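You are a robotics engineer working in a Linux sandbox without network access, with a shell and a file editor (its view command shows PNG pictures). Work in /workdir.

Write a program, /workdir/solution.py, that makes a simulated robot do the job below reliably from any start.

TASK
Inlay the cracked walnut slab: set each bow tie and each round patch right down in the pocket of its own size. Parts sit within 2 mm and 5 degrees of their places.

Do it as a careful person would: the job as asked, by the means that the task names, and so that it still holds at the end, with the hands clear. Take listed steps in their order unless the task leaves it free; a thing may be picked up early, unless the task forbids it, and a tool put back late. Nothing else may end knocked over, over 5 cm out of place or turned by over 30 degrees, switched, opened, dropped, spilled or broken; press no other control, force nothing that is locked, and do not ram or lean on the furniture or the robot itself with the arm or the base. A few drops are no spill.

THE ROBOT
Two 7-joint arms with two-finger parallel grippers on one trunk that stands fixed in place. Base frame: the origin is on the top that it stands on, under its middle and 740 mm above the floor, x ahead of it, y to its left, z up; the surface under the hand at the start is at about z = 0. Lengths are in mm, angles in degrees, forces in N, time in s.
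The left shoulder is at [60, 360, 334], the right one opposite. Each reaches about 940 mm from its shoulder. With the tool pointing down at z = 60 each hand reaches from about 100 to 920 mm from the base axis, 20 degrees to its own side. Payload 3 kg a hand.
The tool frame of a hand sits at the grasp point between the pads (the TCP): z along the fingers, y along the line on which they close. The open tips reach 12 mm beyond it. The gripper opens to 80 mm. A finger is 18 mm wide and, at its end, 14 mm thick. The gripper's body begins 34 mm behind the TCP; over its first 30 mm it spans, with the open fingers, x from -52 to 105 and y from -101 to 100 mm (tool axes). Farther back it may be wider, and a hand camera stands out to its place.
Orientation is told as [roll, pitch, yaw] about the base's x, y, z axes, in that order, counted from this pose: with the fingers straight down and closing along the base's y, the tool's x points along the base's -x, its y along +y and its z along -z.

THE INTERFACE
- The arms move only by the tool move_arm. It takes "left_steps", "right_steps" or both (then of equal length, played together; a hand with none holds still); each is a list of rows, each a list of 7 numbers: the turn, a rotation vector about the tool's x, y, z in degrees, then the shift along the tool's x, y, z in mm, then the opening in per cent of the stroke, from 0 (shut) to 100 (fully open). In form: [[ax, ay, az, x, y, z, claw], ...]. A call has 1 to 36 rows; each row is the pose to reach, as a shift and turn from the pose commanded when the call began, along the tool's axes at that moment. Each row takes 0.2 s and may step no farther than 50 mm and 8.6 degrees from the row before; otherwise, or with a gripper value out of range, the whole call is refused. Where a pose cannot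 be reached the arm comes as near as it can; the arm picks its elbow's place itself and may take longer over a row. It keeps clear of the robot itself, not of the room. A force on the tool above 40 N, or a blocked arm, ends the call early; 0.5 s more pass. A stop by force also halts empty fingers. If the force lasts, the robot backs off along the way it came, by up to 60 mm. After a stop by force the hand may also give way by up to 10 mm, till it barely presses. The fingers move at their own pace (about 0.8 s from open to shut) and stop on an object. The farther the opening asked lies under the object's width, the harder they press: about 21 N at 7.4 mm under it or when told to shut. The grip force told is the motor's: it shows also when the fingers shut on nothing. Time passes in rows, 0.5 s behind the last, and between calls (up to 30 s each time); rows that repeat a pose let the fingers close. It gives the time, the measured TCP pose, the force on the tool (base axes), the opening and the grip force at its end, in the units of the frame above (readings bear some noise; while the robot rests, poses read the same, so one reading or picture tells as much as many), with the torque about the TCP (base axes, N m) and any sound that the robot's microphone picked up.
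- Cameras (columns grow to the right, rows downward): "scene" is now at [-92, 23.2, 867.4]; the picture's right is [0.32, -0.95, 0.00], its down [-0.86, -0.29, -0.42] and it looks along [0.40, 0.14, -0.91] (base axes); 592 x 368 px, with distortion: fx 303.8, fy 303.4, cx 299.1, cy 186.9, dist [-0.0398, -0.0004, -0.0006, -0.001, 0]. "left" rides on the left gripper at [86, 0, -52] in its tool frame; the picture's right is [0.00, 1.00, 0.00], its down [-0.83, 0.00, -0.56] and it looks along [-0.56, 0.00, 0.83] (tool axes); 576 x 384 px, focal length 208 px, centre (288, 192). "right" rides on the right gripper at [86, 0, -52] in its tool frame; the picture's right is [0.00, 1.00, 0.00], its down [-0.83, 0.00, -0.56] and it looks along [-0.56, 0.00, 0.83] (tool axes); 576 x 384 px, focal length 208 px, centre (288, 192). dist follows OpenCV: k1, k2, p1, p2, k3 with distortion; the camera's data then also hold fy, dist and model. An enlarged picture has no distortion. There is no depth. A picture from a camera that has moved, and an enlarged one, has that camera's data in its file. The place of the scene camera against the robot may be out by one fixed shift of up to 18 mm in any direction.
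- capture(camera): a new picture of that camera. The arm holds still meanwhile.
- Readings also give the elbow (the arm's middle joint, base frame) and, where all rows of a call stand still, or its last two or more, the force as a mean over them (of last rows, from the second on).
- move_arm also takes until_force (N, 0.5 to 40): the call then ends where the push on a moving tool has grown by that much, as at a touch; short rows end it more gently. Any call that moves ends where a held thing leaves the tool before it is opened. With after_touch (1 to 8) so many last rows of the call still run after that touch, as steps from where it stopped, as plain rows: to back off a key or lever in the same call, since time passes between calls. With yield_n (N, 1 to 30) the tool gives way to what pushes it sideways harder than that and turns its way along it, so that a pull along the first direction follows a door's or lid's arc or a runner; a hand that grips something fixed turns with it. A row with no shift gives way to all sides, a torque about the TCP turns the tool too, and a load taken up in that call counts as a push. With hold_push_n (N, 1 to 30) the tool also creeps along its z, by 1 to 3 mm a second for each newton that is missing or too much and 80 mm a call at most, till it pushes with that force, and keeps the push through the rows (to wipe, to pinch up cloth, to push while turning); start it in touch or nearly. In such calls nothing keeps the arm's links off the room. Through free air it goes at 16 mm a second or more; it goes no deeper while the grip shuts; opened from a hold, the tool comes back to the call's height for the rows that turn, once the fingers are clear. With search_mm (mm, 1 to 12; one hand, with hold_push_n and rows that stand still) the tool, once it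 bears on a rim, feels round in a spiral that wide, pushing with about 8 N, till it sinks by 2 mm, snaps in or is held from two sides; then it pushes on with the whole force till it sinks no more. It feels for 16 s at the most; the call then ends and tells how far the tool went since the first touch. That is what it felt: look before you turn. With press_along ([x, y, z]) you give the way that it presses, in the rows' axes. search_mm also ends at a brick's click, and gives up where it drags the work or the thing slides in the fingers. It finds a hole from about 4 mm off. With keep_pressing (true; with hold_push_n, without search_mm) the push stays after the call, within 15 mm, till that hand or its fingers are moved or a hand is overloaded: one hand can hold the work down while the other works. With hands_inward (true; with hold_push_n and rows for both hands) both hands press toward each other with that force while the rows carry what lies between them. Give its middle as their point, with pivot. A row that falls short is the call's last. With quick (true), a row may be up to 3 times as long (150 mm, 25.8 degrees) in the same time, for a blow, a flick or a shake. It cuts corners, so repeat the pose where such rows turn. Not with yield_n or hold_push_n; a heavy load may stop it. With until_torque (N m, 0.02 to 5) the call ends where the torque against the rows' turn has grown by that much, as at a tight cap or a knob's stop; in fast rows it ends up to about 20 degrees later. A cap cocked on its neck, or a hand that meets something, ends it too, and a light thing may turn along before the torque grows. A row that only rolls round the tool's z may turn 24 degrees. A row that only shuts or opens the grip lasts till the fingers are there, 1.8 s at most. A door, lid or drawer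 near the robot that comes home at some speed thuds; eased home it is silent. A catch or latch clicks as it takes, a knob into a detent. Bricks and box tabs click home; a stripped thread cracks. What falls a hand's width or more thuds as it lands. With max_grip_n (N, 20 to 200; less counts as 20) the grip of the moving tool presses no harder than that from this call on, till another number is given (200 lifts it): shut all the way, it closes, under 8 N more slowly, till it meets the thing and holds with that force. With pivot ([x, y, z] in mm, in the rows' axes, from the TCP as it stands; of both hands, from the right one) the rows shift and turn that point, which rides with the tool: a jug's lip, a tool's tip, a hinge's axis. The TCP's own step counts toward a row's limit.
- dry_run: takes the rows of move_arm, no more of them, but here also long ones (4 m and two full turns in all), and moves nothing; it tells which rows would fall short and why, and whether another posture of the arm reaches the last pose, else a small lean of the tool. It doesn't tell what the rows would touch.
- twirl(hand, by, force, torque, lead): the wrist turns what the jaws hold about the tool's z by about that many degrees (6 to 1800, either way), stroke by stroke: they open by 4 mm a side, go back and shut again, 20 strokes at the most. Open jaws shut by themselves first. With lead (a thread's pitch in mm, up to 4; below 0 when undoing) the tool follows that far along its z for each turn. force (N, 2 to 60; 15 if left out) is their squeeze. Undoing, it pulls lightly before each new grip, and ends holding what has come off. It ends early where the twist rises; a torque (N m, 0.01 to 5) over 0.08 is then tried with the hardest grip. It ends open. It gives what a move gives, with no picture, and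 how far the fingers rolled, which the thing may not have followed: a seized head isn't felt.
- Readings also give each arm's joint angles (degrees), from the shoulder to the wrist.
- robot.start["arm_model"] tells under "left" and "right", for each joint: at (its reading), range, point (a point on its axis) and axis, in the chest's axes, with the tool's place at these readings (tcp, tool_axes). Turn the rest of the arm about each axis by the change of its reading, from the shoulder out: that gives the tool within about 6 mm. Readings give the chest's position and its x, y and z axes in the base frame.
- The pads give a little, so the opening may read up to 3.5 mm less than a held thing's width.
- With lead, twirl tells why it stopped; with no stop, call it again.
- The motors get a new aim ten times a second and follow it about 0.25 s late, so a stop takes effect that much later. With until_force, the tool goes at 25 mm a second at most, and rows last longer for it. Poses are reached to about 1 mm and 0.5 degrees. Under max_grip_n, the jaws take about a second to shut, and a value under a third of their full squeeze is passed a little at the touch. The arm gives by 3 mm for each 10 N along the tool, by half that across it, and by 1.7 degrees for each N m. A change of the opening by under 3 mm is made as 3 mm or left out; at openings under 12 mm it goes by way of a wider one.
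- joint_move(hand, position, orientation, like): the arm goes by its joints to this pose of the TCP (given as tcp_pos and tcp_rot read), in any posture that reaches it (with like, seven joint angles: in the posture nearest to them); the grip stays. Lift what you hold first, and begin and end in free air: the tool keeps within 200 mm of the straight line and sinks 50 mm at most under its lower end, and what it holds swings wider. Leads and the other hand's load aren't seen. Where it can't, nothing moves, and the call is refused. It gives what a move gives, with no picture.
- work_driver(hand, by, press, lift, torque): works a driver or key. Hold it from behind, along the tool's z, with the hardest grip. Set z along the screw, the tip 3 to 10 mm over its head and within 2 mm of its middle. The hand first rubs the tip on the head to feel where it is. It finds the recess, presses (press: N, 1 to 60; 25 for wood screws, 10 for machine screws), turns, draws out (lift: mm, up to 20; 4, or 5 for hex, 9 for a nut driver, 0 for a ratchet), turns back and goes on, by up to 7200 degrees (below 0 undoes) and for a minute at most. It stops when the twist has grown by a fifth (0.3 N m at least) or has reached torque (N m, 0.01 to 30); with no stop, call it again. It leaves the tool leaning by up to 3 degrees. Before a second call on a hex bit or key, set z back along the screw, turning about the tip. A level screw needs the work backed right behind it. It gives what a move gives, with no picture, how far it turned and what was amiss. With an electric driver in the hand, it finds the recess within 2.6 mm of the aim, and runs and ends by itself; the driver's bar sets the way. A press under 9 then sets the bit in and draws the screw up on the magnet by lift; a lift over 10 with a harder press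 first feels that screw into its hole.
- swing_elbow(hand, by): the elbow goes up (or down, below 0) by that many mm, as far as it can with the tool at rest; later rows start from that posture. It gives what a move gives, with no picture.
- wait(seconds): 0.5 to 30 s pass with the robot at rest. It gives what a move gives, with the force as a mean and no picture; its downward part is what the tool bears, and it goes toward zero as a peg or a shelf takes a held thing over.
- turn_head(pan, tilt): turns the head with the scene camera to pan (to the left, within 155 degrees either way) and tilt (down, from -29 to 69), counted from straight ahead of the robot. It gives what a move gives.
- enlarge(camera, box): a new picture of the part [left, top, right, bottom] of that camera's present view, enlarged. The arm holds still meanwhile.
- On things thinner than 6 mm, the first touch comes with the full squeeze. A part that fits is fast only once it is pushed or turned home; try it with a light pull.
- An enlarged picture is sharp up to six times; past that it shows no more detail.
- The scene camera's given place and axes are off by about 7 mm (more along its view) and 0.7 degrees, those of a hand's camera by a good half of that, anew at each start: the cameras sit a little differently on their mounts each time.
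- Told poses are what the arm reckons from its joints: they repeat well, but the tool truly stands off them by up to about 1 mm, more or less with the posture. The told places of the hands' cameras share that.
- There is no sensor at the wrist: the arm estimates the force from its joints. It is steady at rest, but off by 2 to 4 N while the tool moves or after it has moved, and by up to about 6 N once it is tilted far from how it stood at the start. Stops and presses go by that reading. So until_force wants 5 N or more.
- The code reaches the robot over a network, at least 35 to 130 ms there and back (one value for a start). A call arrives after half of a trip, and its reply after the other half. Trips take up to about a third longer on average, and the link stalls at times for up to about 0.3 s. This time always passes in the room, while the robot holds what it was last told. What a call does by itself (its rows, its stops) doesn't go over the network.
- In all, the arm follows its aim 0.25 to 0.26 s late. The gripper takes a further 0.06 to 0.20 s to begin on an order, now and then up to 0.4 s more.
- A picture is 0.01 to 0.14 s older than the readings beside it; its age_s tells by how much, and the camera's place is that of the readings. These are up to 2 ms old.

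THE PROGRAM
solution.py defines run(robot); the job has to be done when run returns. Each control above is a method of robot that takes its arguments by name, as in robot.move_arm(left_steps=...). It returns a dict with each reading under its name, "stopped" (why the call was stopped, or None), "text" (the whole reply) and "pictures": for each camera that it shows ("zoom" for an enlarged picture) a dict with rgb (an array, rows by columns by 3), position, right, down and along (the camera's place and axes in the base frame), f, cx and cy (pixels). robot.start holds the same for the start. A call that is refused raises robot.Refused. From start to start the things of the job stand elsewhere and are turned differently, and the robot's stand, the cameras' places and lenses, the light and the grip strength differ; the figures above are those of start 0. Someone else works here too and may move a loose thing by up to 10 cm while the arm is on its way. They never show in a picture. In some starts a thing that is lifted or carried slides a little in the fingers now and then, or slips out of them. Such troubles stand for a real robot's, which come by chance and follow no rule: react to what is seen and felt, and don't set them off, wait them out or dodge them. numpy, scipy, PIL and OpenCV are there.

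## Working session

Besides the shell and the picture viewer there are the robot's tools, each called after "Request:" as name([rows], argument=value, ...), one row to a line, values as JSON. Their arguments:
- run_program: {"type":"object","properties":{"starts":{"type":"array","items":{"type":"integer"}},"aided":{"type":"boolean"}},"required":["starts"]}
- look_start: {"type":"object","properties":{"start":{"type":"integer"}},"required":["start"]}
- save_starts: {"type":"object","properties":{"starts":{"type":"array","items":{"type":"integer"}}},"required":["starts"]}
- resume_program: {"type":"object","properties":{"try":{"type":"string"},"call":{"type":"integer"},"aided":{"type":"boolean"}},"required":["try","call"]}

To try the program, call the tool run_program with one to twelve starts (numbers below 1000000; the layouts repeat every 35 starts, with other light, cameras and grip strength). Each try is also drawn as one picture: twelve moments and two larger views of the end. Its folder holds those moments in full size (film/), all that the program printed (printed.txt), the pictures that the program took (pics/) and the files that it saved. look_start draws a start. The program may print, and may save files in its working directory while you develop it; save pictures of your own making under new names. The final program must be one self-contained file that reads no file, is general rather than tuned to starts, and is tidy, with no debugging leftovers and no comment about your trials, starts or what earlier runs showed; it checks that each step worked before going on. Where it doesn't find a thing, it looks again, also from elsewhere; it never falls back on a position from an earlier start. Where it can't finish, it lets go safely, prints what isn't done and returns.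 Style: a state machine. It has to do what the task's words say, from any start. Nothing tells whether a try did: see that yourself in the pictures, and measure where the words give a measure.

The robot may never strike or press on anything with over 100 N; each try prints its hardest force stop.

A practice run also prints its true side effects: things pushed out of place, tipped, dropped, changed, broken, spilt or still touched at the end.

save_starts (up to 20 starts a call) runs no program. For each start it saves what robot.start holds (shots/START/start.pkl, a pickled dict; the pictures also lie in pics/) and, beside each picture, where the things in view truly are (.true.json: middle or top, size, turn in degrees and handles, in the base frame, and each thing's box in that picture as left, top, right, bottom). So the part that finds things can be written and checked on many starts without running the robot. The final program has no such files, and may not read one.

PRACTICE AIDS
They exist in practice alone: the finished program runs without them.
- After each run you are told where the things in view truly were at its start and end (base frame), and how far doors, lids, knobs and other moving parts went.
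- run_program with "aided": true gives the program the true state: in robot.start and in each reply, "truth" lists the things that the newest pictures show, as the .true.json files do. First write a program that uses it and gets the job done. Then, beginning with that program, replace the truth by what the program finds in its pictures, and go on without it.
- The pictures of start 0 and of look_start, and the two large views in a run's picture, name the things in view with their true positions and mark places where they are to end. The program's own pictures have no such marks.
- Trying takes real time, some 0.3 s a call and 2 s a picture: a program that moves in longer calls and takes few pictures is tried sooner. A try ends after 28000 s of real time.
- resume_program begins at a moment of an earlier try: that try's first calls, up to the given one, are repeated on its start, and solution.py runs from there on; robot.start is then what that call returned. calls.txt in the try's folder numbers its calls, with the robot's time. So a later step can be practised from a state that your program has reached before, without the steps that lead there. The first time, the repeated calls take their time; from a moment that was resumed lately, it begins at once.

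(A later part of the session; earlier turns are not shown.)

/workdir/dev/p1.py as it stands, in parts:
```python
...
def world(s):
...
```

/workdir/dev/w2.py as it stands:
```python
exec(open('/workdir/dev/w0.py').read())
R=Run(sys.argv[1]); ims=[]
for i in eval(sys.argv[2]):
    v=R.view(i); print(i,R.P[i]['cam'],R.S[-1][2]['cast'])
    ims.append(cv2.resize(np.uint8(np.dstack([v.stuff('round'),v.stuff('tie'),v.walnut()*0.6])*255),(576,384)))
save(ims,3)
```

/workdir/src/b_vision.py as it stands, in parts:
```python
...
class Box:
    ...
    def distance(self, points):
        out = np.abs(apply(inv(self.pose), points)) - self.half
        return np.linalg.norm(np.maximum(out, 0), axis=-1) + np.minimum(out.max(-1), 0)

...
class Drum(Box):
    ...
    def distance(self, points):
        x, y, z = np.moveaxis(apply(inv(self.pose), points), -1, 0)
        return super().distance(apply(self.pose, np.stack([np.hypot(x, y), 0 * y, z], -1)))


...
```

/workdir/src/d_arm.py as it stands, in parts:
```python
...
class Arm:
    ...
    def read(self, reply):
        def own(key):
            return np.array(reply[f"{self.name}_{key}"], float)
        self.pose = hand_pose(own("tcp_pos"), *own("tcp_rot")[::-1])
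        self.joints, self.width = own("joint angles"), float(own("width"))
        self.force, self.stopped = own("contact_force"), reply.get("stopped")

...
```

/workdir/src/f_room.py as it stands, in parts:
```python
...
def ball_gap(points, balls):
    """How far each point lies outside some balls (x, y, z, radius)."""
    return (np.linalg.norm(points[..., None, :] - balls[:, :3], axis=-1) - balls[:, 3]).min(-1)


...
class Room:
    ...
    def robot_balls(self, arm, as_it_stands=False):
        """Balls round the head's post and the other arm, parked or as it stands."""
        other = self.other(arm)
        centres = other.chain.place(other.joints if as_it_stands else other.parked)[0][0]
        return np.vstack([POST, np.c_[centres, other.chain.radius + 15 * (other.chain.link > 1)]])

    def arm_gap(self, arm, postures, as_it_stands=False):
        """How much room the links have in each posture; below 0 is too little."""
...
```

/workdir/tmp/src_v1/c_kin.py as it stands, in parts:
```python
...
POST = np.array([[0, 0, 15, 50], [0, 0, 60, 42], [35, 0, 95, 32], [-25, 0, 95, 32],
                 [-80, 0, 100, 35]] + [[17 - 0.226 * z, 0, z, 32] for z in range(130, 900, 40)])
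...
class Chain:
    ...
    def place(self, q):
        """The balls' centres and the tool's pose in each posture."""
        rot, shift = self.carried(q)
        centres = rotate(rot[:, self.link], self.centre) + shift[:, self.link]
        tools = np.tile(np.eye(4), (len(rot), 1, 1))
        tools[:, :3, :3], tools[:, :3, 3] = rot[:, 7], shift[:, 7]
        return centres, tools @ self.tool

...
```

```bash
cd /workdir; cat dev/log.py dev/w0.py dev/build.sh dev/mont.py dev/p1.py dev/evalset.py
```

```text
# ---- dev only: logging wrapper
import pickle as _pk, time as _tm
_PICS=[]; _VERB=[1]
class _Rob:
    def __init__(s,r): s._r=r; s.start=r.start; s.Refused=r.Refused; s.last=dict(r.start); s.n=0; s.truth=r.start.get('truth')
    def __getattr__(s,name):
        f=getattr(s._r,name)
        def call(**kw):
            s.n+=1
            try: r=f(**kw)
            except s.Refused as e:
                print(f'#{s.n} {name} REFUSED {e}'); raise
            s.last.update({k:v for k,v in r.items() if k!='pictures'})
            if r.get('truth') and r.get('pictures'): s.truth=r['truth']
            if name in('capture','enlarge'):
                h=kw['camera']; p=dict(r['pictures']['zoom' if name=='enlarge' else h]); p['cam']=h; p['tag']=f'#{s.n}'; p['truth']=r.get('truth')
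                p['read']={k:v for k,v in s.last.items() if k.startswith(h+'_')}; _PICS.append(p)
                if _VERB[0]: print(f'#{s.n} {name} {h} pic{len(_PICS)-1}')
            elif name!='dry_run':
                extra=[l for l in r['text'].split('\n') if l and not l.startswith(('left_','right_','chest','head','time_s','left joints','right joints'))]
                h=kw.get('hand') or ('left' if 'left_steps' in kw else 'right')
                o={k:v for k,v in kw.items() if k not in('left_steps','right_steps','hand','position','orientation','like')}
                if _VERB[0]: print(f"#{s.n} t{r['time_s']} {name[:5]} {h[0]} {o or ''}",r[h+'_tcp_pos'],r[h+'_tcp_rot'],'F',r[h+'_contact_force'],'w',r[h+'_width'],'q',[round(v) for v in r[h+'_joint angles']],[e[:110] for e in extra] or r['stopped'] or '')
            return r
        return call
_run=run
def _wrap(name):
    f=getattr(Job,name)
    def g(self):
        t=_tm.process_time(); print(f'== {name.upper()}',self.pocket.kind if self.pocket else '')
        try: r=f(self)
        except Exception:
            import traceback; print('TRACE',traceback.format_exc()); raise
        R=self.room; P=lambda T:np.r_[T[:3,3],yaw_of(T)].round(1).tolist()
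        if name=='find_slab' and R.slab: print('  slab',P(R.slab.pose),'cast',[a.cast.round(2) for a in self.arms])
        if name in('map_pockets','calibrate'): print('  pockets',[(p.kind[1],P(p.pose)) for p in R.pockets],'slab',P(R.slab.pose),[np.r_[a.mount[:3,3],turn_of(a.mount[:3,:3])].round(2).tolist() for a in self.arms])
        if name in('survey','recover','examine','check_slab'): print('  strays',[(f,p.round().tolist()) for f,p in R.strays],'leaflet',R.leaflet and P(R.leaflet[0].pose)); print('  parts',len(R.parts),sorted([(p.kind[1],P(p.pose)+([round(tilt_of(p.pose))] if p.examined else [])) for p in R.parts])[::-1])
        if name=='choose' and r is State.APPROACH: print('  way',self.arm.name,P(self.way.pose),'tilt',round(tilt_of(self.way.pose)),'cost',round(self.way.cost),'w',round(self.way.hold.width,1),round(self.way.opening,1),'taker',self.taker and self.taker[0].name)
        if name in('pick','aim') and self.in_hand is not None: print('  inhand',self.in_hand[:3,3].round(1),self.in_hand[:3,2].round(3))
        if name=='aim' and r is State.INSERT: print('  pocket',P(self.pocket.pose),'goal',P(self.goal))
        if _tm.process_time()-t>3: print('  cpu',round(_tm.process_time()-t,1))
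        _STATE.append((name,len(_PICS),_cp(self)))
        return r
    setattr(Job,name,g)
_STATE=[]
def _cp(j): return dict(mount={a.name:a.mount for a in j.arms},cast={a.name:a.cast for a in j.arms},slab=j.room.slab and j.room.slab.pose,leaflet=j.room.leaflet and j.room.leaflet[0].pose,pockets=[(p.kind,p.pose,p.filled) for p in j.room.pockets],parts=[(p.kind,p.pose) for p in j.room.parts],in_hand=j.in_hand)
for _s in State: _wrap(_s.name.lower())
_fs=fit_shape
def fit_shape(*a,**k):
    f=_fs(*a,**k); c=_sys._getframe(1).f_code.co_name; c2=_sys._getframe(2).f_code.co_name
    if c=='measure_in_hand' or c2 in('aim','approach'): print(f'  fit {c}',f.pose[:3,3].round(1),round(yaw_of(f.pose),1),'seen',round(f.seen,2),'agree',round(f.agree,2),'scale',round(f.scale,3))
    return f
_cal=calibrate
def calibrate(v,s,p):
    r=_cal(v,s,p); print('  calib',[len(x) for x in s],'misfit',round(r[2],3),np.r_[r[0][:3,3],turn_of(r[0][:3,:3])].round(2)); return r
import sys as _sys; _sys.stdout=open("log.txt","w",buffering=1)
def run(robot):
    try: _run(_Rob(robot))
    finally: _pk.dump(_PICS,open('pics.pkl','wb')); _pk.dump(_STATE,open('state.pkl','wb'))
import pickle,glob,sys,time
for f in sorted(glob.glob('/workdir/src/[a-g]_*.py')): exec(compile(open(f).read(),f,'exec'))
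sys.path.insert(0,'/workdir/dev')
from mont import mont
class Run:
    def __init__(s,d):
        s.P=pickle.load(open(f'/workdir/runs/{d}/pics.pkl','rb')); s.S=pickle.load(open(f'/workdir/runs/{d}/state.pkl','rb'))
    def state(s,i,after=False):
        if after: return next(st for n,k,st in s.S if k>i)
        return [st for n,k,st in s.S if k<=i][-1]
    def tool(s,i):
        p=s.P[i]; h=p['cam']; return hand_pose(p['read'][h+'_tcp_pos'],*p['read'][h+'_tcp_rot'][::-1])
    def view(s,i):
        p=s.P[i]; h=p['cam']; st=s.state(i); last=s.S[-1][2]
        bl=hand_boxes(s.tool(i),p['read'][h+'_width'])+[Box(q.pose,half_size(q.kind)+2) for q in s.seated(i)]+(leaflet_boxes(moved(last['leaflet'],[0,0,-26.5])) if last['leaflet'] is not None else [])
        return View(p,last['mount'][h],last['cast'][h],bl)
    def seated(s,i): return [Part(k,Pocket(k,T).seat) for k,T,f in s.state(i)['pockets'] if f]
    def parts(s,i): return [Part(k,T) for k,T in s.state(i)['parts']]
    def slab(s): return Box(s.S[-1][2]['slab'],np.array([235,133,19.5]))
def overlay(v,kind,pose,z=2,col=(0,255,0),im=None,shape=None):
    if im is None: im=cv2.resize(v.rgb.astype(np.uint8),None,fx=z,fy=z,interpolation=cv2.INTER_CUBIC)
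    pts,_=silhouette(v,shape or part_shape(kind),pose)
    for p,ok in zip(v.project(apply(pose,pts)),v.sees(apply(pose,pts))):
        cv2.circle(im,tuple(np.int32(np.round(((p+.5)*z-.5)*16))),20,col if ok else (255,0,255),-1,cv2.LINE_AA,4)
    return im
def save(ims,n=2,out='/workdir/tmp/a.png'):
    while len(ims)%n: ims.append(ims[0]*0)
    cv2.imwrite(out,np.vstack([np.hstack(ims[i:i+n]) for i in range(0,len(ims),n)])[:,:,::-1])
#!/bin/bash
# dev/build.sh [dev] : concatenate src/ into solution.py; with "dev" the logging wrapper is appended
cd /workdir; cat src/[a-g]_*.py > solution.py
[ "$1" = dev ] && cat dev/log.py $2 >> solution.py
python3 -m py_compile solution.py && wc -l solution.py
import pickle,cv2,numpy as np,sys
def mont(ims,out='/workdir/tmp/a.png',n=3,rgb=True):
    ims=[cv2.resize(i,(576,384)) if i.shape[:2]!=(384,576) else i for i in ims]
    n=min(n,len(ims))
    while len(ims)%n: ims.append(ims[0]*0)
    M=np.vstack([np.hstack(ims[i:i+n]) for i in range(0,len(ims),n)])
    cv2.imwrite(out,M[:,:,::-1] if rgb else M)
if __name__=='__main__':
    P=pickle.load(open(sys.argv[1]+'/pics.pkl','rb'))
    idx=eval(sys.argv[2]) if len(sys.argv)>2 else range(len(P))
    print([(i,P[i]['tag'],round(P[i]['f'])) for i in idx])
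    mont([P[i]['rgb'] for i in idx])
import os,pickle,time,sys,glob,json
for f in sorted(glob.glob('/workdir/src/[a-f]_*.py')): exec(compile(open(f).read(),f,'exec'))
LAY=[(('tie',96),355,157,4),(('tie',84),367,97,-8),(('tie',72),370,41,7),(('tie',72),375,-13,-5),(('tie',60),388,-67,10),(('tie',60),389,-119,-12),(('tie',48),385,-169,8),(('tie',48),387,-217,-15),(('round',35),283,89,0),(('round',30),435,-176,0),(('round',25),293,-91,0),(('round',20),444,64,0),(('round',20),291,-231,0)]
def world(s):
    class R: start=pickle.load(open(f'/workdir/shots/{s}/start.pkl','rb'))
    T={}
    L=[t for f in glob.glob(f'/workdir/shots/{s}/pics/*.true.json') for t in json.load(open(f))['things']]
    for f in glob.glob(f'/workdir/runs/00[67]_start{s}/truth.pkl'): L+=pickle.load(open(f,'rb'))
    for t in L: T[(t['name'],tuple(t['centre']))]=t
    T=list(T.values())
    arms=[Arm(R,h) for h in SIDE]; room=Room(arms)
    sl=[t for t in T if 'slab' in t['name']]
    c=np.array(sl[0]['centre'][:2]) if sl else np.array([310,-190.])
    room.slab=Box(upright([*c,19.5],90),np.array([235,133,19.5]))
    lf=[t for t in T if t['name']=='leaflet' and abs(t['centre'][1]-c[1])<300]
    room.leaflet=leaflet_boxes(upright([*lf[0]['centre'][:2],0],lf[0]['yaw']) if lf else upright([c[0]+290,c[1],0],90))
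    room.pockets=[Pocket(k,upright([x-360+c[0],y+40+c[1],39],a)) for k,x,y,a in LAY]
    for t in T:
        if 'bow tie' in t['name'] or 'round red' in t['name']:
            room.parts.append(Part(('tie' if 'tie' in t['name'] else 'round',int(round(t['size'][0]))),upright([*t['centre'][:2],10.5],t['yaw'])))
    return room,bool(lf)
if __name__=='__main__':
  for s in eval(sys.argv[1]):
    room,lf=world(s); t0=time.time(); out=[]; n=len(room.parts)
    if os.environ.get('Q1'):
        for a in room.arms:
            q1=float(os.environ['Q1']); a.parked=np.array([q1,-3,-32-q1,116,0,70,0.])
    park={a:a.parked for a in room.arms}
    for a in room.arms: a.joints=park[a]
    def go(a,q,balls):
        room.other(a).joints=park[room.other(a)]
        r=room.route(a,q,balls)
        if r is None and len(sys.argv)>2:
            for x in (a.joints,q): print('  X',x.round(),a.chain.place(x)[1][0,:3,3].round(),room.arm_gap(a,x).round(),room.arm_gap(a,x,True).round(),room.hand_gap(a,a.chain.place(x)[1],balls).round())
        a.joints=q
        return 'X' if r is None else str(len(r))
    for pk in room.pockets:
        P=[p for p in room.parts if p.kind==pk.kind]
        if not P: out.append('-'); pk.filled=True; continue
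        w=waist(pk.kind); opts=[]; INS=[]
        for pitch in (0,15,-15):
            if pitch and (INS or pk.kind[0]=='tie') and (opts or pk.kind[0]=='tie'): break
            Hs=seating_holds(pk.kind,pitch)
            for a in room.arms:
                i=room.insertion(a,pk,inv(Hs[0].tool),w)
                if i:
                    INS.append(i); opts+=[(g.cost+i.cost,p,g,i) for p in P for g in [room.grasp(a,p,Hs)] if g]
        if opts:
            c,p,g,i=min(opts,key=lambda o:o[0]); a=g.arm; ins={a:i}; r=go(a,g.posture,hand_balls(g.opening)); room.parts.remove(p); a.joints=room.posture(a,[moved(g.pose,[0,0,42])],near=g.posture)[0]
            r+=go(a,ins[a].posture,hand_balls(g.hold.width,Box(inv(g.pose)@p.pose,half_size(p.kind))))
            if g.cost>120 or ins[a].cost>120 or 'X' in r or tilt_of(g.pose)>1: out.append(f'{a.name[0]}t{tilt_of(g.pose):.0f}:{g.cost:.0f}+{ins[a].cost:.0f}/{r}')
        else:
            tk=cheapest(INS)
            if not tk: out.append('NOINS'); room.parts.remove(P[0]); continue
            TP=round(tilt_of(tk.pose)); tk=tk.arm; TP=TP if TP==0 or room.insertion(tk,pk,inv(seating_holds(pk.kind,TP)[0].tool),w) else -TP
            opts=[(g.cost,p,g) for a in room.arms for p in P for g in [room.grasp(a,p,fetching_holds(p.kind))] if g]
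            if not opts: out.append(f'NOGRASP{pk.kind}{[p.pose[:2,3] for p in P]}'); room.parts.remove(P[0]); continue
            c,p,g=min(opts,key=lambda o:o[0]); a=g.arm; r=go(a,g.posture,hand_balls(g.opening)); H=inv(g.pose)@p.pose
            d=room.resting_place(a,p,H,g.hold,tk,seating_holds(p.kind,TP)); room.parts.remove(p)
            if d is None: out.append('NOREST'); continue
            r+=go(a,d.posture,hand_balls(g.hold.width,Box(H,half_size(p.kind))))
            out.append(f'[{a.name[0]}{g.cost:.0f} t{tilt_of(g.pose):.0f} w{g.hold.width:.0f} {p.pose[0,3]:.0f},{p.pose[1,3]:.0f} {d.cost:.0f}/{r} {tk.name[0]}]')
        pk.filled=True
    print(s,n,'' if lf else 'nolf',' '.join(out),f'{time.time()-t0:.0f}s',flush=True)
exec(open('/workdir/dev/w0.py').read())
if len(sys.argv)>1 and sys.argv[1]!='-': exec(open(sys.argv[1]).read())
C=pickle.load(open('/workdir/tmp/set.pkl','rb')); RR={}; out={}; rng=np.random.default_rng(0); last=None
for g,d,i,kind,pose in C:
    if d not in RR: RR={d:Run(d)}
    if last!=(d,i): v=RR[d].view(i); last=(d,i)
    guess=moved(pose,np.r_[rng.uniform(-2,2,2),0])
    if g.startswith('hand'): f=fit_shape(v,v.stuff(kind[0]),part_shape(kind),guess,[3,2,3,3,6,3 if kind[0]=='tie' else 0],4)
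    else: f=fit_part(v,Part(kind,guess),6 if g=='approach' else 4)
    wrong=max([fit_part(v,Part(k,guess)).agree for k in KINDS if k[0]==kind[0] and k!=kind and abs(k[1]-kind[1])<=12]) if g=='survey' else 0
    out.setdefault((g,kind[0]),[]).append((round(f.agree,2),round(f.agree-wrong,2),round(apart(f.pose,pose),1),d[2:],i,kind[1]))
for k,L in sorted(out.items()):
    a=np.array([x[:3] for x in L]); print(k,len(L),'agree',np.percentile(a[:,0],[0,10,50]).round(2),'margin',np.percentile(a[:,1],[0,10,50]).round(2),'dist',np.percentile(a[:,2],[50,90,100]).round(1))
    print('    ',[(float(x[0]),float(x[1]))+x[3:] for x in sorted(L,key=lambda x:x[1])[:4]])
if len(sys.argv)>2:
    W=sorted([(x[1] if k[0]=='survey' else x[0]-.45,k,x) for k,L in out.items() for x in L])[:12]; ims=[]
    for _,k,x in W:
        g,d,i,kind,pose=next(c for c in C if c[0]==k[0] and c[1][2:]==x[3] and c[2]==x[4] and c[3][1]==x[5]); v=Run(d).view(i)
        f=fit_shape(v,v.stuff(kind[0]),part_shape(kind),pose,[3,2,3,3,6,3],4) if g.startswith('hand') else fit_part(v,Part(kind,pose),5)
        uv=v.project(apply(f.pose,corners(half_size(kind)+4))); c=uv.mean(0); h=np.ptp(uv,axis=0).max()/2; z=int(np.ceil(140/h))
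        im=overlay(v,kind,f.pose,z); m=cv2.resize(np.uint8(np.dstack([v.stuff(kind[0])]*3)*255),None,fx=z,fy=z)
        cr=lambda im:cv2.resize(cv2.getRectSubPix(im,(int(2*h*z),)*2,tuple(map(float,c*z))),(280,280))
        im=np.hstack([cr(im),cr(m)]); cv2.putText(im,f'{g} {x[3]} {i} {x[0]} {x[1]}',(3,15),0,.5,(255,255,0)); ims.append(im)
    save(ims,3)
```

```bash
cd /workdir; cat dev/w3.py | head -40; python3 dev/w2.py 017_start26 "[60,61,62,63]"
```

```text
exec(open('/workdir/dev/w0.py').read())
R=Run('017_start26'); v=R.view(19)
for kind,xy in ((('round',30),(249,-334)),(('round',25),(331.5,-363.5))):
    for k in [k for k in KINDS if k[0]=='round']:
        f=fit_part(v,Part(k,upright([*xy,10.5]))); print(kind,k,round(f.agree,2),f.pose[:3,3].round(1))
    f=fit_part(v,Part(kind,upright([*xy,10.5])))
    pts,n=silhouette(v,part_shape(kind),f.pose); uv=v.project(apply(f.pose,pts)); m=v.stuff('round')
    off,clear=find_edges(v,m,uv,n,3.0,True); print(clear.mean(),off[::5].round(1)); off,clear=find_edges(v,m,uv,n,3.0,False); print(off[::5])
    for k in (0,30,60): print([ (v.rgb[int(round(p[1])),int(round(p[0]))].astype(int).tolist(), round(float(m[int(round(p[1])),int(round(p[0]))]),1)) for p in uv[k]+n[k]*np.arange(-4,6,1)[:,None]])
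print(v.rgb.shape,v.pixels_per_mm(f.pose[:3,3]))
60 right {'left': array([0.04912806, 0.08691645]), 'right': array([0.00963831, 0.05433702])}
61 right {'left': array([0.04912806, 0.08691645]), 'right': array([0.00963831, 0.05433702])}
62 right {'left': array([0.04912806, 0.08691645]), 'right': array([0.00963831, 0.05433702])}
63 right {'left': array([0.04912806, 0.08691645]), 'right': array([0.00963831, 0.05433702])}
```

View /workdir/tmp/a.png

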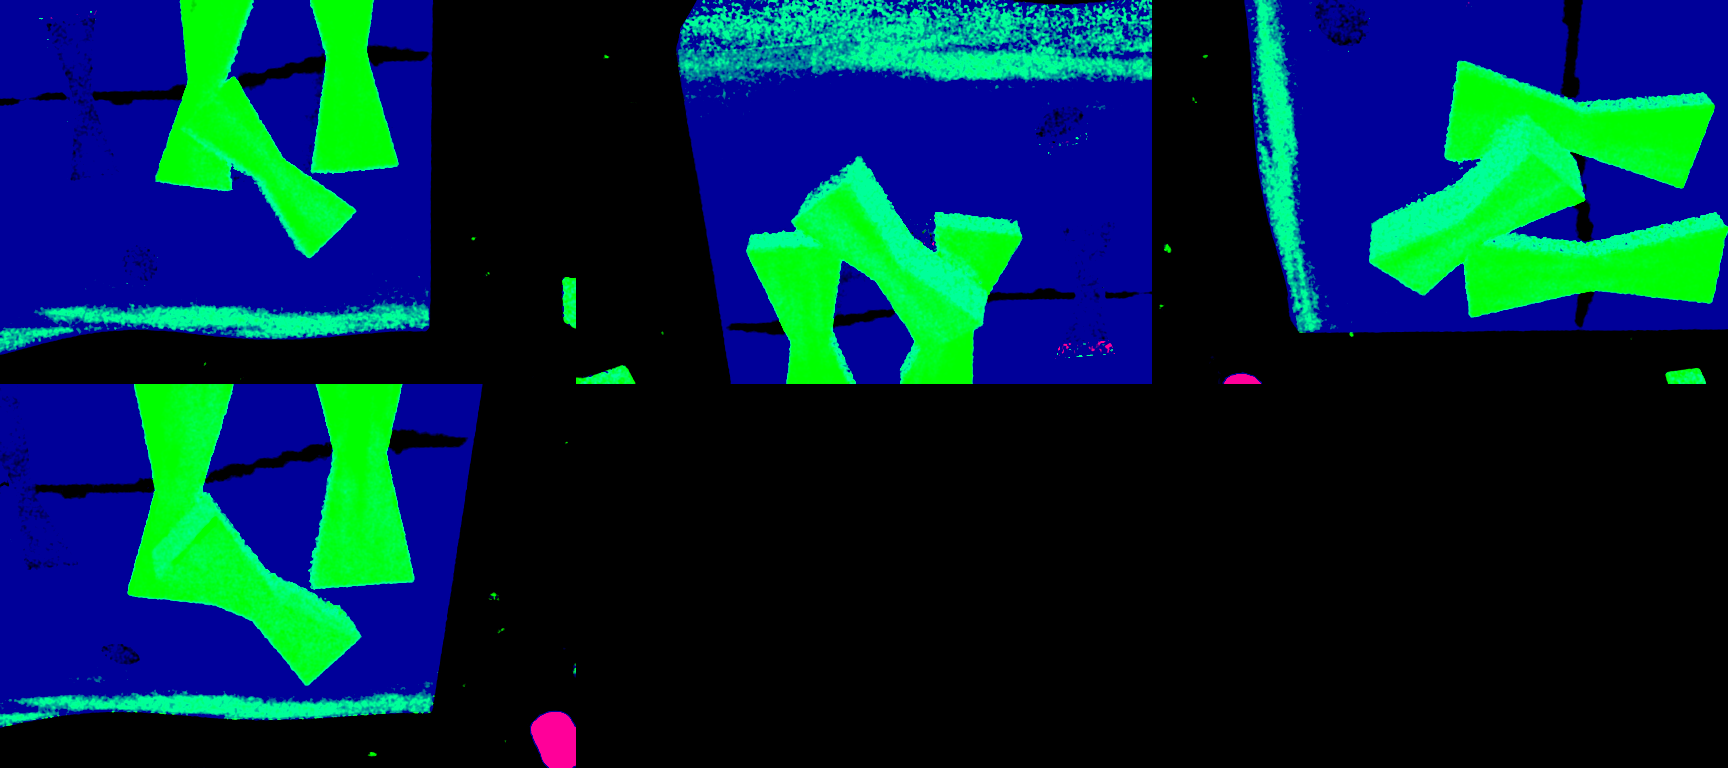

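```bash
cd /workdir; grep -nE "^[0-9]+ mm|REFUSED|TRACE|Stopped|Not seated|All parts|== (EXAMINE|CHECK|SURVEY|INSPECT)" runs/017_start26/log.txt | cut -c1-200 | head -50; grep -n "would meet" runs/017_*/log.txt | cut -c1-330 | head
```

```text
60:== SURVEY 
87:== EXAMINE 
100:#82 joint_move REFUSED it found no way there; nothing moved
108:== EXAMINE 
117:#95 joint_move REFUSED it found no way there; nothing moved
121:#99 joint_move REFUSED it found no way there; nothing moved
125:#103 joint_move REFUSED it found no way there; nothing moved
187:84 mm bow tie: has shifted
210:84 mm bow tie: no better place to put it down
366:72 mm bow tie: slipped out of the fingers
375:== EXAMINE ('tie', 72)
394:== EXAMINE ('tie', 72)
417:== EXAMINE ('tie', 72)
436:== SURVEY ('tie', 72)
455:== EXAMINE ('tie', 72)
479:== EXAMINE ('tie', 72)
498:== EXAMINE ('tie', 72)
516:== EXAMINE ('tie', 72)
533:== EXAMINE ('tie', 72)
552:== SURVEY ('tie', 72)
577:== EXAMINE ('tie', 72)
601:== EXAMINE ('tie', 72)
623:== SURVEY ('tie', 72)
647:72 mm bow tie: not found
1053:== INSPECT ('round', 20)
1059:== SURVEY ('round', 20)
1085:== EXAMINE ('round', 20)
1109:== EXAMINE ('round', 20)
1131:== EXAMINE ('round', 20)
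1155:== EXAMINE ('round', 20)
1171:== EXAMINE ('round', 20)
1193:== SURVEY ('tie', 72)
1215:== SURVEY ('tie', 72)
1238:72 mm bow tie: not found
1240:== INSPECT ('tie', 72)
1244:== SURVEY ('tie', 72)
1269:== EXAMINE ('tie', 72)
1292:== EXAMINE ('tie', 72)
1328:== EXAMINE ('tie', 60)
1347:== EXAMINE ('tie', 60)
1367:== SURVEY ('tie', 72)
1387:== EXAMINE ('tie', 72)
1409:== EXAMINE ('tie', 72)
1429:== SURVEY ('tie', 72)
1454:== SURVEY ('tie', 72)
1477:== EXAMINE ('tie', 72)
1501:72 mm bow tie: not found
1503:== INSPECT ('tie', 72)
1509:Not seated: 72 mm bow tie
runs/017_start4/log.txt:373:#259 t373.7 move_ l {'until_force': 10} [145.9, -242.8, 39.8] [0.0, -15.1, -92.8] F [-1.0, 1.8, -2.0] w 30.0 q [76, 36, 6, 122, 1, 7, -14] ["left hand out of reach, approached as far as the arm can: row 1 (row 1: the arm would meet the robot's body; s"]
```

```bash
cd /workdir; sed -n 178,250p runs/017_start26/log.txt | cut -c1-250; echo; sed -n 360,380p runs/017_start4/log.txt | cut -c1-300
```

```text
#139 t191.7 move_ l  [354.2, 256.1, 92.0] [0.0, -0.1, 4.3] F [-0.6, -0.7, -1.1] w 0.0 q [39, -4, -22, 172, -8, 13, 29] 
== CHOOSE ('tie', 96)
  way left [204.4, 426.1, 19.8, -96.2] tilt 45 cost 239 w 31.9 47.9 taker right
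== APPROACH ('tie', 84)
#140 t194.9 joint l  [287.0, 421.7, 54.9] [4.9, 21.5, 44.7] F [2.5, -1.0, -0.9] w 0.0 q [-2, 2, -14, 170, 12, 30, 16] 
#141 t196.9 joint l  [207.8, 455.6, 49.2] [0.0, 45.1, 83.7] F [1.4, -2.5, -1.6] w 0.0 q [-47, 8, -2, 168, 32, 49, 3] 
#142 t198.4 move_ l  [207.8, 455.7, 49.1] [-0.1, 45.1, 83.7] F [1.6, -2.4, -1.3] w 47.5 q [-47, 8, -2, 168, 32, 49, 3] 
#143 enlarge left pic34
  fit fit_part [204.  385.1  10.6] 83.7 seen 1.0 agree 0.65 scale 1.002
84 mm bow tie: has shifted
== CHOOSE ('tie', 84)
  way left [208.6, 426.9, 19.9, -96.3] tilt 45 cost 238 w 31.9 47.9 taker right
== APPROACH ('tie', 84)
#144 t200.6 joint l  [211.4, 456.2, 50.0] [-0.1, 45.1, 83.7] F [1.2, -0.5, -1.1] w 47.5 q [-47, 8, -2, 167, 33, 49, 3] 
#145 t201.6 move_ l  [211.4, 456.3, 50.0] [-0.1, 45.1, 83.7] F [1.0, -0.4, -1.0] w 47.5 q [-47, 8, -2, 167, 33, 49, 3] 
#146 enlarge left pic35
  fit fit_part [204.4 385.6  10.7] 84.0 seen 1.0 agree 0.78 scale 1.004
== PICK ('tie', 84)
#147 t202.9 move_ l {'until_force': 10} [210.8, 445.4, 37.9] [0.0, 45.1, 83.7] F [1.8, 0.9, 1.0] w 47.5 q [-46, 11, -1, 168, 36, 46, 1] 
#148 t204.5 move_ l {'until_force': 10} [208.7, 427.2, 19.2] [0.1, 44.8, 84.2] F [1.3, 0.5, 0.2] w 47.5 q [-45, 16, 2, 168, 43, 42, -3] 
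#149 t206.2 move_ l  [208.7, 427.3, 19.3] [0.1, 44.8, 84.2] F [1.4, 0.6, 0.3] w 30.7 q [-45, 15, 2, 168, 43, 42, -3] 
#150 t207.3 move_ l  [211.9, 456.9, 50.5] [0.1, 44.8, 84.2] F [1.6, -1.9, -1.3] w 30.7 q [-46, 8, -3, 167, 33, 49, 3] 
#151 enlarge left pic36
  fit measure_in_hand [207.9 415.4  43.3] 83.1 seen 0.97 agree 0.85 scale 1.0
  inhand [24.6 -0.3 34.5] [ 0.713 -0.004 -0.701]
== SET_DOWN ('tie', 84)
#152 t215.9 move_ l {'until_force': 15} [212.6, 457.0, 90.0] [-0.1, 45.1, 84.1] F [1.5, -0.1, -3.5] w 30.7 q [-47, -2, -4, 170, 28, 56, 9] 
#153 t225.7 move_ l {'until_force': 15} [211.9, 456.5, 129.8] [-0.1, 45.1, 84.1] F [1.7, -2.4, -2.3] w 30.7 q [-48, -13, -5, 171, 23, 65, 14] 
#154 t235.6 move_ l {'until_force': 15} [211.8, 457.1, 169.7] [-0.1, 45.1, 84.1] F [3.3, -1.9, -2.0] w 30.7 q [-49, -22, -5, 170, 20, 73, 18] 
#155 t248.5 move_ l {'until_force': 6} [212.3, 457.6, 19.2] [-0.1, 45.1, 84.1] F [0.5, -3.1, -0.3] w 30.7 q [-45, 17, -3, 164, 38, 45, -2] ['stopped in row 32 (left hand): the force on the tool changed by as much as was asked; the commanded pose now 
#156 t249.7 move_ l  [212.3, 457.6, 19.1] [-0.1, 45.1, 84.1] F [-0.1, -3.5, -1.5] w 44.8 q [-45, 17, -3, 164, 38, 45, -2] 
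#157 t251.9 move_ l {'until_force': 15} [215.1, 486.8, 48.7] [-0.1, 45.1, 84.1] F [0.1, -3.0, -1.6] w 44.8 q [-46, 11, -7, 163, 30, 51, 3] 
84 mm bow tie: no better place to put it down
  cpu 27.5
== RECOVER ('tie', 84)
#158 t254.3 joint l  [233.8, 415.8, 241.4] [0.1, 30.0, 0.0] F [0.1, -0.7, -3.2] w 44.8 q [-11, -43, -1, 168, -6, 84, -9] 
#159 t255.7 move_ l  [233.9, 415.8, 241.4] [0.1, 30.0, 0.0] F [-0.1, -0.7, -3.2] w 79.7 q [-11, -42, -1, 168, -6, 84, -9] 
#160 enlarge left pic37
  strays [] leaflet [655.0, 32.5, 26.5, 95.0]
  parts 11 [(84, [207.4, 416.5, 10.5, 83.1]), (72, [518.5, -256.6, 10.5, -73.6]), (72, [379.0, 389.7, 10.5, -74.5]), (60, [468.0, 400.9, 10.5, -87.4]), (60, [209.0, -242.2, 10.5, 73.2]), (48, [445.1, -278.2, 10.5, -61.2]), (48, [279.6, 380.2, 10.5, -
== CHOOSE ('tie', 84)
  way left [207.4, 416.5, 19.9, -96.9] tilt 45 cost 184 w 17.4 33.4 taker right
== APPROACH ('tie', 84)
#161 t260.5 joint l  [210.8, 446.3, 49.5] [-0.1, 45.0, 83.0] F [1.3, -1.9, 0.0] w 79.7 q [-31, 8, -15, 168, 36, 49, 1] 
#162 t261.9 move_ l  [210.8, 446.1, 49.5] [-0.1, 44.9, 83.0] F [1.2, -1.8, -0.1] w 33.8 q [-31, 8, -15, 168, 36, 49, 1] 
#163 enlarge left pic38
  fit fit_part [208.4 416.5  10.7] 83.1 seen 1.0 agree 0.67 scale 1.003
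== PICK ('tie', 84)
#164 t263.2 move_ l {'until_force': 10} [209.8, 434.3, 37.9] [-0.1, 45.0, 82.9] F [0.9, -0.7, 0.0] w 33.8 q [-30, 11, -13, 169, 41, 47, -2] 
#165 t264.8 move_ l {'until_force': 10} [209.0, 416.8, 20.5] [-0.1, 45.0, 82.9] F [2.4, -1.4, 0.8] w 33.8 q [-30, 15, -9, 169, 49, 44, -6] 
#166 t266.1 move_ l  [209.1, 416.7, 20.4] [-0.1, 44.9, 83.0] F [2.2, -1.4, 0.5] w 18.2 q [-30, 15, -9, 169, 49, 44, -6] 
#167 t267.3 move_ l  [212.2, 445.8, 49.1] [0.3, 45.4, 83.3] F [0.9, -1.8, -1.6] w 18.2 q [-31, 9, -15, 168, 37, 50, 1] 
#168 enlarge left pic39
  fit measure_in_hand [213.1 445.3  41.2] 84.2 seen 0.65 agree 0.85 scale 1.0
  inhand [-5.3 -1.   5.8] [ 0.703 -0.013 -0.711]
== SET_DOWN ('tie', 84)
#169 t271.6 joint l  [229.3, 355.5, 75.6] [-4.2, 46.3, 37.0] F [1.2, 0.8, -2.4] w 18.2 q [-15, 2, 0, 169, 24, 55, 1] 
#170 t273.4 joint l  [202.4, 285.3, 100.4] [-4.9, 45.5, -6.7] F [-0.2, 1.1, -1.0] w 18.2 q [23, -5, -7, 169, 13, 61, 1] 
#171 t275.0 joint l  [161.1, 243.3, 123.1] [-1.0, 44.5, -46.7] F [0.9, 1.3, -1.5] w 18.2 q [52, -11, -4, 170, 1, 66, 1] 
#172 t276.0 joint l  [137.9, 187.5, 101.5] [-1.6, 44.7, -47.1] F [1.0, 0.9, -1.2] w 18.2 q [57, -2, 1, 164, 10, 62, 3] 
#173 t277.1 joint l  [101.4, 139.4, 73.3] [-1.4, 44.9, -47.1] F [0.1, 1.5, -1.5] w 18.2 q [70, 8, -2, 159, 20, 58, 5] 
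#174 enlarge left pic40
  fit measure_in_hand [102.3 137.6  65.3] -45.2 seen 0.63 agree 0.83 scale 1.0
#175 t279.5 move_ l {'until_force': 10} [98.8, 140.9, 30.7] [-0.3, 44.3, -46.4] F [1.2, 0.4, -1.4] w 18.2 q [70, 17, 0, 157, 22, 50, 3] 
#176 t281.2 move_ l {'until_force': 6} [99.2, 140.0, 20.7] [-0.2, 44.6, -45.8] F [-0.4, -0.3, 0.9] w 18.1 q [70, 19, 0, 156, 23, 49, 2] ['stopped in row 6 (left hand): the force on the tool changed by as much as was asked; the commanded pose now li']
#177 t282.3 wait r {'seconds': 0.6} [490.3, -619.1, 429.8] [0.0, 0.0, -30.1] F [1.2, 2.6, 0.7] w 80.0 q [-30, -11, -1, 116, 0, 74, -1] 
#178 t283.5 move_ l  [99.3, 140.0, 20.6] [-0.8, 44.9, -46.2] F [-0.6, -0.4, 0.7] w 33.1 q [70, 19, 0, 156, 23, 49, 2] 
#179 t284.3 move_ l  [109.2, 129.7, 34.5] [-0.8, 44.8, -46.2] F [-0.5, -0.1, -1.5] w 33.1 q [69, 17, -1, 155, 21, 52, 3] 
#180 t285.2 move_ l  [100.8, 139.7, 73.7] [-0.8, 44.4, -46.7] F [0.5, -1.1, -1.5] w 33.1 q [69, 7, 0, 159, 19, 57, 5] 
== CHOOSE ('tie', 84)
  way right [100.0, 138.6, 23.5, -45.0] tilt 0 cost 52 w 17.4 33.4 taker None
== APPROACH ('tie', 84)
#181 t287.0 joint l  [268.7, 112.4, 129.3] [-5.8, 33.6, -31.0] F [-0.5, 0.0, -1.7] w 33.1 q [55, 3, -11, 148, 15, 62, 3] 

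#251 t361.8 move_ l {'until_force': 8} [386.7, -68.1, 62.7] [0.1, -1.1, -170.2] F [-0.9, 0.6, -1.7] w 0.0 q [52, 26, 1, 129, 1, 26, -119] ['stopped in row 7 (left hand): the force on the tool changed by as much as was asked; the commanded pose now li']
#252 t363.0 move_ l {'hold_push_n': 18, 'press_along': [0.01919744239968967, -0.0017450067230367235, 0.9998141893156182]} [386.8, -68.2, 62.6] [0.2, -0.8, -170.1] F [-7.5, 5.6, 18.8] w 0.0 q [52, 26, 1, 129, 1, 25, -119] 
#253 t364.0 move_ l  [386.5, -67.4, 85.2] [0.1, -1.1, -170.2] F [-1.7, 1.1, -2.8] w 0.0 q [51, 23, 2, 129, 1, 28, -119] 
== CHOOSE ('tie', 60)
  way left [148.0, -246.8, 18.9, 87.2] tilt 15 cost 86 w 13.6 29.6 taker left
== APPROACH ('tie', 60)
#254 t367.9 joint l  [282.0, -166.7, 70.3] [5.6, -4.7, -131.9] F [0.8, 0.6, -1.4] w 0.0 q [62, 28, 5, 127, -1, 18, -65] 
#255 t369.9 joint l  [148.6, -235.6, 59.2] [0.0, -15.1, -92.7] F [-0.4, 1.3, -1.4] w 0.0 q [75, 32, 6, 125, 1, 8, -14] 
#256 t371.3 move_ l  [148.7, -235.6, 59.1] [0.0, -15.1, -92.8] F [-0.4, 1.3, -1.4] w 30.0 q [75, 32, 6, 125, 1, 8, -14] 
#257 enlarge left pic47
  fit fit_part [ 145.8 -248.    10.8] 87.1 seen 1.0 agree 0.84 scale 1.004
== PICK ('tie', 60)
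#258 t372.8 move_ l {'until_force': 10} [145.9, -241.6, 44.0] [0.0, -15.1, -92.8] F [-0.3, 0.8, -3.3] w 30.0 q [76, 35, 6, 123, 1, 8, -14] 
#259 t373.7 move_ l {'until_force': 10} [145.9, -242.8, 39.8] [0.0, -15.1, -92.8] F [-1.0, 1.8, -2.0] w 30.0 q [76, 36, 6, 122, 1, 7, -14] ["left hand out of reach, approached as far as the arm can: row 1 (row 1: the arm would meet the robot's body; s"]
#260 t374.7 move_ l  [146.0, -242.9, 39.9] [0.0, -15.1, -92.8] F [-1.0, 1.7, -2.2] w 30.0 q [76, 36, 6, 122, 1, 7, -14] 
#261 t375.5 move_ l  [147.0, -237.1, 59.8] [0.0, -15.1, -92.8] F [-0.1, 0.4, -2.8] w 30.0 q [75, 32, 6, 125, 1, 8, -14] 
60 mm bow tie: no grip on it
== RECOVER ('tie', 60)
#262 t377.4 joint l  [207.6, -132.8, 110.3] [0.1, -15.1, -92.9] F [-1.1, -0.3, -4.0] w 30.0 q [52, 16, 20, 144, 2, 7, -24] 
#263 t379.6 joint l  [429.6, -32.9, 173.8] [0.2, -10.6, -63.1] F [-0.4, 1.2, -2.2] w 30.0 q [32, 10, 14, 136, 1, 24, -18] 
#264 t381.1 joint l  [572.2, 168.0, 251.4] [0.5, -6.9, -32.2] F [-0.7, 0.5, -2.2] w 30.0 q [18, 3, 2, 130, 1, 40, -13] 
```

```bash
cd /workdir; cat > tmp/t1.py <<'E'
import sys; sys.argv=['x']; __name__='m'
exec(open('/workdir/dev/p1.py').read())
room,_=world(4); a,b=room.arms; ch=a.chain
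print(ch.low,ch.high)
for q in ([76,36,6,122,1,7,-14],[52,16,20,144,2,7,-24],[75,32,6,125,1,8,-14]):
    q=np.array(q,float); c=ch.place(q)[0][0]
    print(ch.place(q)[1][0,:3,3].round(), 'gap',room.arm_gap(a,q))
    for L in range(2,8):
        m=ch.link==L
        print(L,'base',[ (bb.distance(c[m])-ch.radius[m]).min().round() for bb in room.bases],'post',(ball_gap(c[m],POST)-ch.radius[m]).min().round(),'other',(ball_gap(c[m],room.robot_balls(a)[len(POST):])-ch.radius[m]).min().round(), 'own',[ (ball_gap(c[m],np.c_[c,ch.radius][ch.link==K])-ch.radius[m]).min().round() for K in range(0,L-1)])
E
python3 tmp/t1.py; grep -h "would meet" -r runs/*/log.txt runs/*/printed.txt | cut -c1-260 | head -20
```

```text
[-164.  -99. -164.    6. -164.  -33. -209.] [164.  99. 164. 174. 164. 179. 119.]
[ 141. -247.   41.] gap [-0.03536258]
2 base [np.float64(194.0), np.float64(555.0)] post 208.0 other 420.0 own [np.float64(-5.0)]
3 base [np.float64(364.0), np.float64(480.0)] post 101.0 other 310.0 own [np.float64(230.0), np.float64(189.0)]
4 base [np.float64(342.0), np.float64(309.0)] post 113.0 other 150.0 own [np.float64(285.0), np.float64(261.0), np.float64(100.0)]
5 base [np.float64(334.0), np.float64(106.0)] post 66.0 other 81.0 own [np.float64(313.0), np.float64(295.0), np.float64(230.0), np.float64(146.0)]
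6 base [np.float64(332.0), np.float64(48.0)] post 110.0 other 10.0 own [np.float64(355.0), np.float64(363.0), np.float64(347.0), np.float64(287.0), np.float64(107.0)]
7 base [np.float64(388.0), np.float64(-0.0)] post 130.0 other 39.0 own [np.float64(424.0), np.float64(474.0), np.float64(461.0), np.float64(392.0), np.float64(214.0), np.float64(38.0)]
[ 206. -130.  110.] gap [75.38212252]
2 base [np.float64(206.0), np.float64(597.0)] post 278.0 other 501.0 own [np.float64(-0.0)]
3 base [np.float64(413.0), np.float64(600.0)] post 192.0 other 390.0 own [np.float64(241.0), np.float64(185.0)]
4 base [np.float64(342.0), np.float64(440.0)] post 182.0 other 281.0 own [np.float64(236.0), np.float64(194.0), np.float64(89.0)]
5 base [np.float64(269.0), np.float64(231.0)] post 75.0 other 146.0 own [np.float64(246.0), np.float64(198.0), np.float64(192.0), np.float64(147.0)]
6 base [np.float64(263.0), np.float64(196.0)] post 142.0 other 119.0 own [np.float64(257.0), np.float64(238.0), np.float64(270.0), np.float64(287.0), np.float64(107.0)]
7 base [np.float64(292.0), np.float64(132.0)] post 104.0 other 123.0 own [np.float64(322.0), np.float64(345.0), np.float64(386.0), np.float64(392.0), np.float64(214.0), np.float64(38.0)]
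[ 150. -236.   62.] gap [14.22918479]
2 base [np.float64(197.0), np.float64(567.0)] post 218.0 other 435.0 own [np.float64(-4.0)]
3 base [np.float64(375.0), np.float64(502.0)] post 111.0 other 323.0 own [np.float64(233.0), np.float64(189.0)]
4 base [np.float64(347.0), np.float64(333.0)] post 120.0 other 170.0 own [np.float64(280.0), np.float64(256.0), np.float64(99.0)]
5 base [np.float64(330.0), np.float64(125.0)] post 66.0 other 78.0 own [np.float64(305.0), np.float64(284.0), np.float64(225.0), np.float64(146.0)]
6 base [np.float64(328.0), np.float64(71.0)] post 116.0 other 16.0 own [np.float64(345.0), np.float64(349.0), np.float64(339.0), np.float64(287.0), np.float64(108.0)]
7 base [np.float64(378.0), np.float64(14.0)] post 125.0 other 47.0 own [np.float64(411.0), np.float64(457.0), np.float64(455.0), np.float64(393.0), np.float64(215.0), np.float64(38.0)]
#370 t502.3 move_ l {'until_force': 10} [145.9, -243.1, 36.9] [-0.3, -14.9, -92.6] F [-0.4, 1.1, -1.6] w 30.0 q [75, 36, 6, 122, -1, 7, -12] ["left hand out of reach, approached as far as the arm can: row 1 (row 1: the arm would meet the robot's body; s"]
#418 t562.8 move_ l {'until_force': 15} [174.6, -235.1, 163.9] [12.2, -1.7, -169.1] F [0.3, 0.7, -2.4] w 30.0 q [74, 19, 5, 124, 0, 25, -91] ['left hand out of reach, approached as far as the arm can: row 2 (row 2: the arm would meet the other arm; shor']
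#421 t565.0 move_ l {'until_force': 15} [174.5, -235.1, 163.7] [12.2, -1.7, -169.1] F [0.3, 0.7, -2.3] w 30.0 q [74, 19, 5, 124, 0, 25, -91] ['left hand out of reach, approached as far as the arm can: row 1 (row 1: the arm would meet the other arm; shor']
#424 t567.2 move_ l {'until_force': 15} [174.5, -235.1, 163.7] [12.2, -1.7, -169.1] F [0.4, 0.6, -2.4] w 30.0 q [74, 19, 5, 124, 0, 25, -91] ['left hand out of reach, approached as far as the arm can: row 1 (row 1: the arm would meet the other arm; shor']
#427 t570.6 move_ l {'until_force': 15} [174.5, -235.1, 163.7] [12.2, -1.7, -169.1] F [0.4, 0.6, -2.3] w 30.0 q [74, 19, 5, 124, 0, 25, -91] ['left hand out of reach, approached as far as the arm can: row 1 (row 1: the arm would meet the other arm; shor']
#430 t572.8 move_ l {'until_force': 15} [174.5, -235.1, 163.6] [12.2, -1.7, -169.1] F [0.4, 0.6, -2.4] w 30.0 q [74, 19, 5, 124, 0, 25, -91] ['left hand out of reach, approached as far as the arm can: row 1 (row 1: the arm would meet the other arm; shor']
#433 t575.0 move_ l {'until_force': 15} [174.5, -235.1, 163.7] [12.2, -1.7, -169.1] F [0.4, 0.6, -2.4] w 30.0 q [74, 19, 5, 124, 0, 25, -91] ['left hand out of reach, approached as far as the arm can: row 1 (row 1: the arm would meet the other arm; shor']
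  DRY left hand would fall short: row 12, 13, 14, 15, 16, 17, 18, 19, 20 (row 12: the arm would meet the robot's body; short by 3.0 mm and 0.0 degrees; no clear posture reaches the last pose from here)
#17 t25.4 move_ l {'until_force': 15} [65.0, 6.0, 185.3] [-0.1, 0.1, 118.2] F [-0.1, 0.8, -1.6] w 80.0 q [56, -22, 37, 163, 22, 37, -168] ["left hand out of reach, approached as far as the arm can: row 12 (row 12: the arm would meet the robot's body;"]
  DRY left hand would fall short: row 14, 15, 16, 17, 18, 19, 20, 21, 22, 23, 24, 25, 26, 27, 28, 29, 30, 31, 32, 33, 34, 35, 36 (row 14: the arm would meet the robot's body; short by 4.0 mm and 0.0 degrees; no clear posture reaches the last pose from here)
#26 t41.5 move_ l {'until_force': 15} [164.6, -303.4, 91.2] [17.7, -42.1, -177.1] F [-0.7, 1.6, -2.5] w 80.0 q [26, 60, 54, 105, 2, 30, -111] ["left hand out of reach, approached as far as the arm can: row 14 (row 14: the arm would meet the robot's body;"]
  DRY left hand would fall short: row 3, 4, 5, 6, 7, 8, 9, 10, 11, 12, 13, 14, 15, 16, 17, 18 (row 3: the arm would meet the robot's body; short by 5.0 mm and 0.0 degrees; no clear posture reaches the last pose from here)
#39 t57.2 move_ l {'until_force': 15} [85.4, 36.4, 185.3] [-0.1, 0.2, 104.0] F [1.1, 0.0, -2.6] w 80.0 q [71, -25, 18, 168, 12, 36, -179] ["left hand out of reach, approached as far as the arm can: row 3 (row 3: the arm would meet the robot's body; s", 'stops 
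  DRY left hand would fall short: row 3, 4, 5, 6, 7, 8, 9, 10, 11, 12, 13, 14, 15, 16, 17, 18, 19, 20, 21, 22, 23, 24, 25, 26, 27, 28, 29, 30, 31, 32, 33, 34, 35, 36 (row 3: the arm would meet the robot's body; short by 6.0 mm and 0.0 degrees; no clear posture
#57 t81.8 move_ l {'until_force': 15} [117.4, -164.2, 90.8] [0.1, -0.2, 90.0] F [-0.8, 0.3, -2.7] w 80.0 q [94, 21, -9, 132, 7, 28, -191] ["left hand out of reach, approached as far as the arm can: row 3 (row 3: the arm would meet the robot's body; s", 'stops 
  DRY left hand would fall short: row 2, 3, 4, 5, 6, 7, 8, 9, 10, 11, 12, 13, 14 (row 2: the arm would meet the robot's body; short by 5.0 mm and 0.0 degrees; no clear posture reaches the last pose from here)
#79 t118.6 move_ l {'until_force': 15} [64.2, 50.5, 90.4] [-13.3, -6.9, -79.6] F [0.7, 1.9, -2.4] w 80.0 q [68, 12, -1, 152, -128, -19, 116] ["left hand out of reach, approached as far as the arm can: row 2 (row 2: the arm would meet the robot's body; s", 'sto
  DRY left hand would fall short: row 13, 14, 15, 16, 17, 18, 19, 20, 21, 22, 23, 24, 25, 26, 27, 28, 29, 30, 31, 32, 33, 34, 35 (row 13: the arm would meet the robot's body; short by 4.0 mm and 0.0 degrees; no clear posture reaches the last pose from here)
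#90 t135.8 move_ l {'until_force': 15} [213.7, 359.5, 91.2] [20.4, 22.0, 44.7] F [-1.1, 0.6, -1.8] w 80.0 q [-60, -58, 91, 174, 63, 79, -3] ["left hand out of reach, approached as far as the arm can: row 13 (row 13: the arm would meet the robot's body;", 'stop
  DRY right hand would fall short: row 3, 4, 5, 6, 7, 8, 9, 10, 11, 12, 13, 14, 15, 16, 17, 18, 19, 20, 21, 22, 23, 24, 25, 26, 27, 28, 29, 30, 31, 32, 33, 34, 35, 36 (row 3: the arm would meet the other arm; short by 7.0 mm and 0.0 degrees; no clear posture r
```

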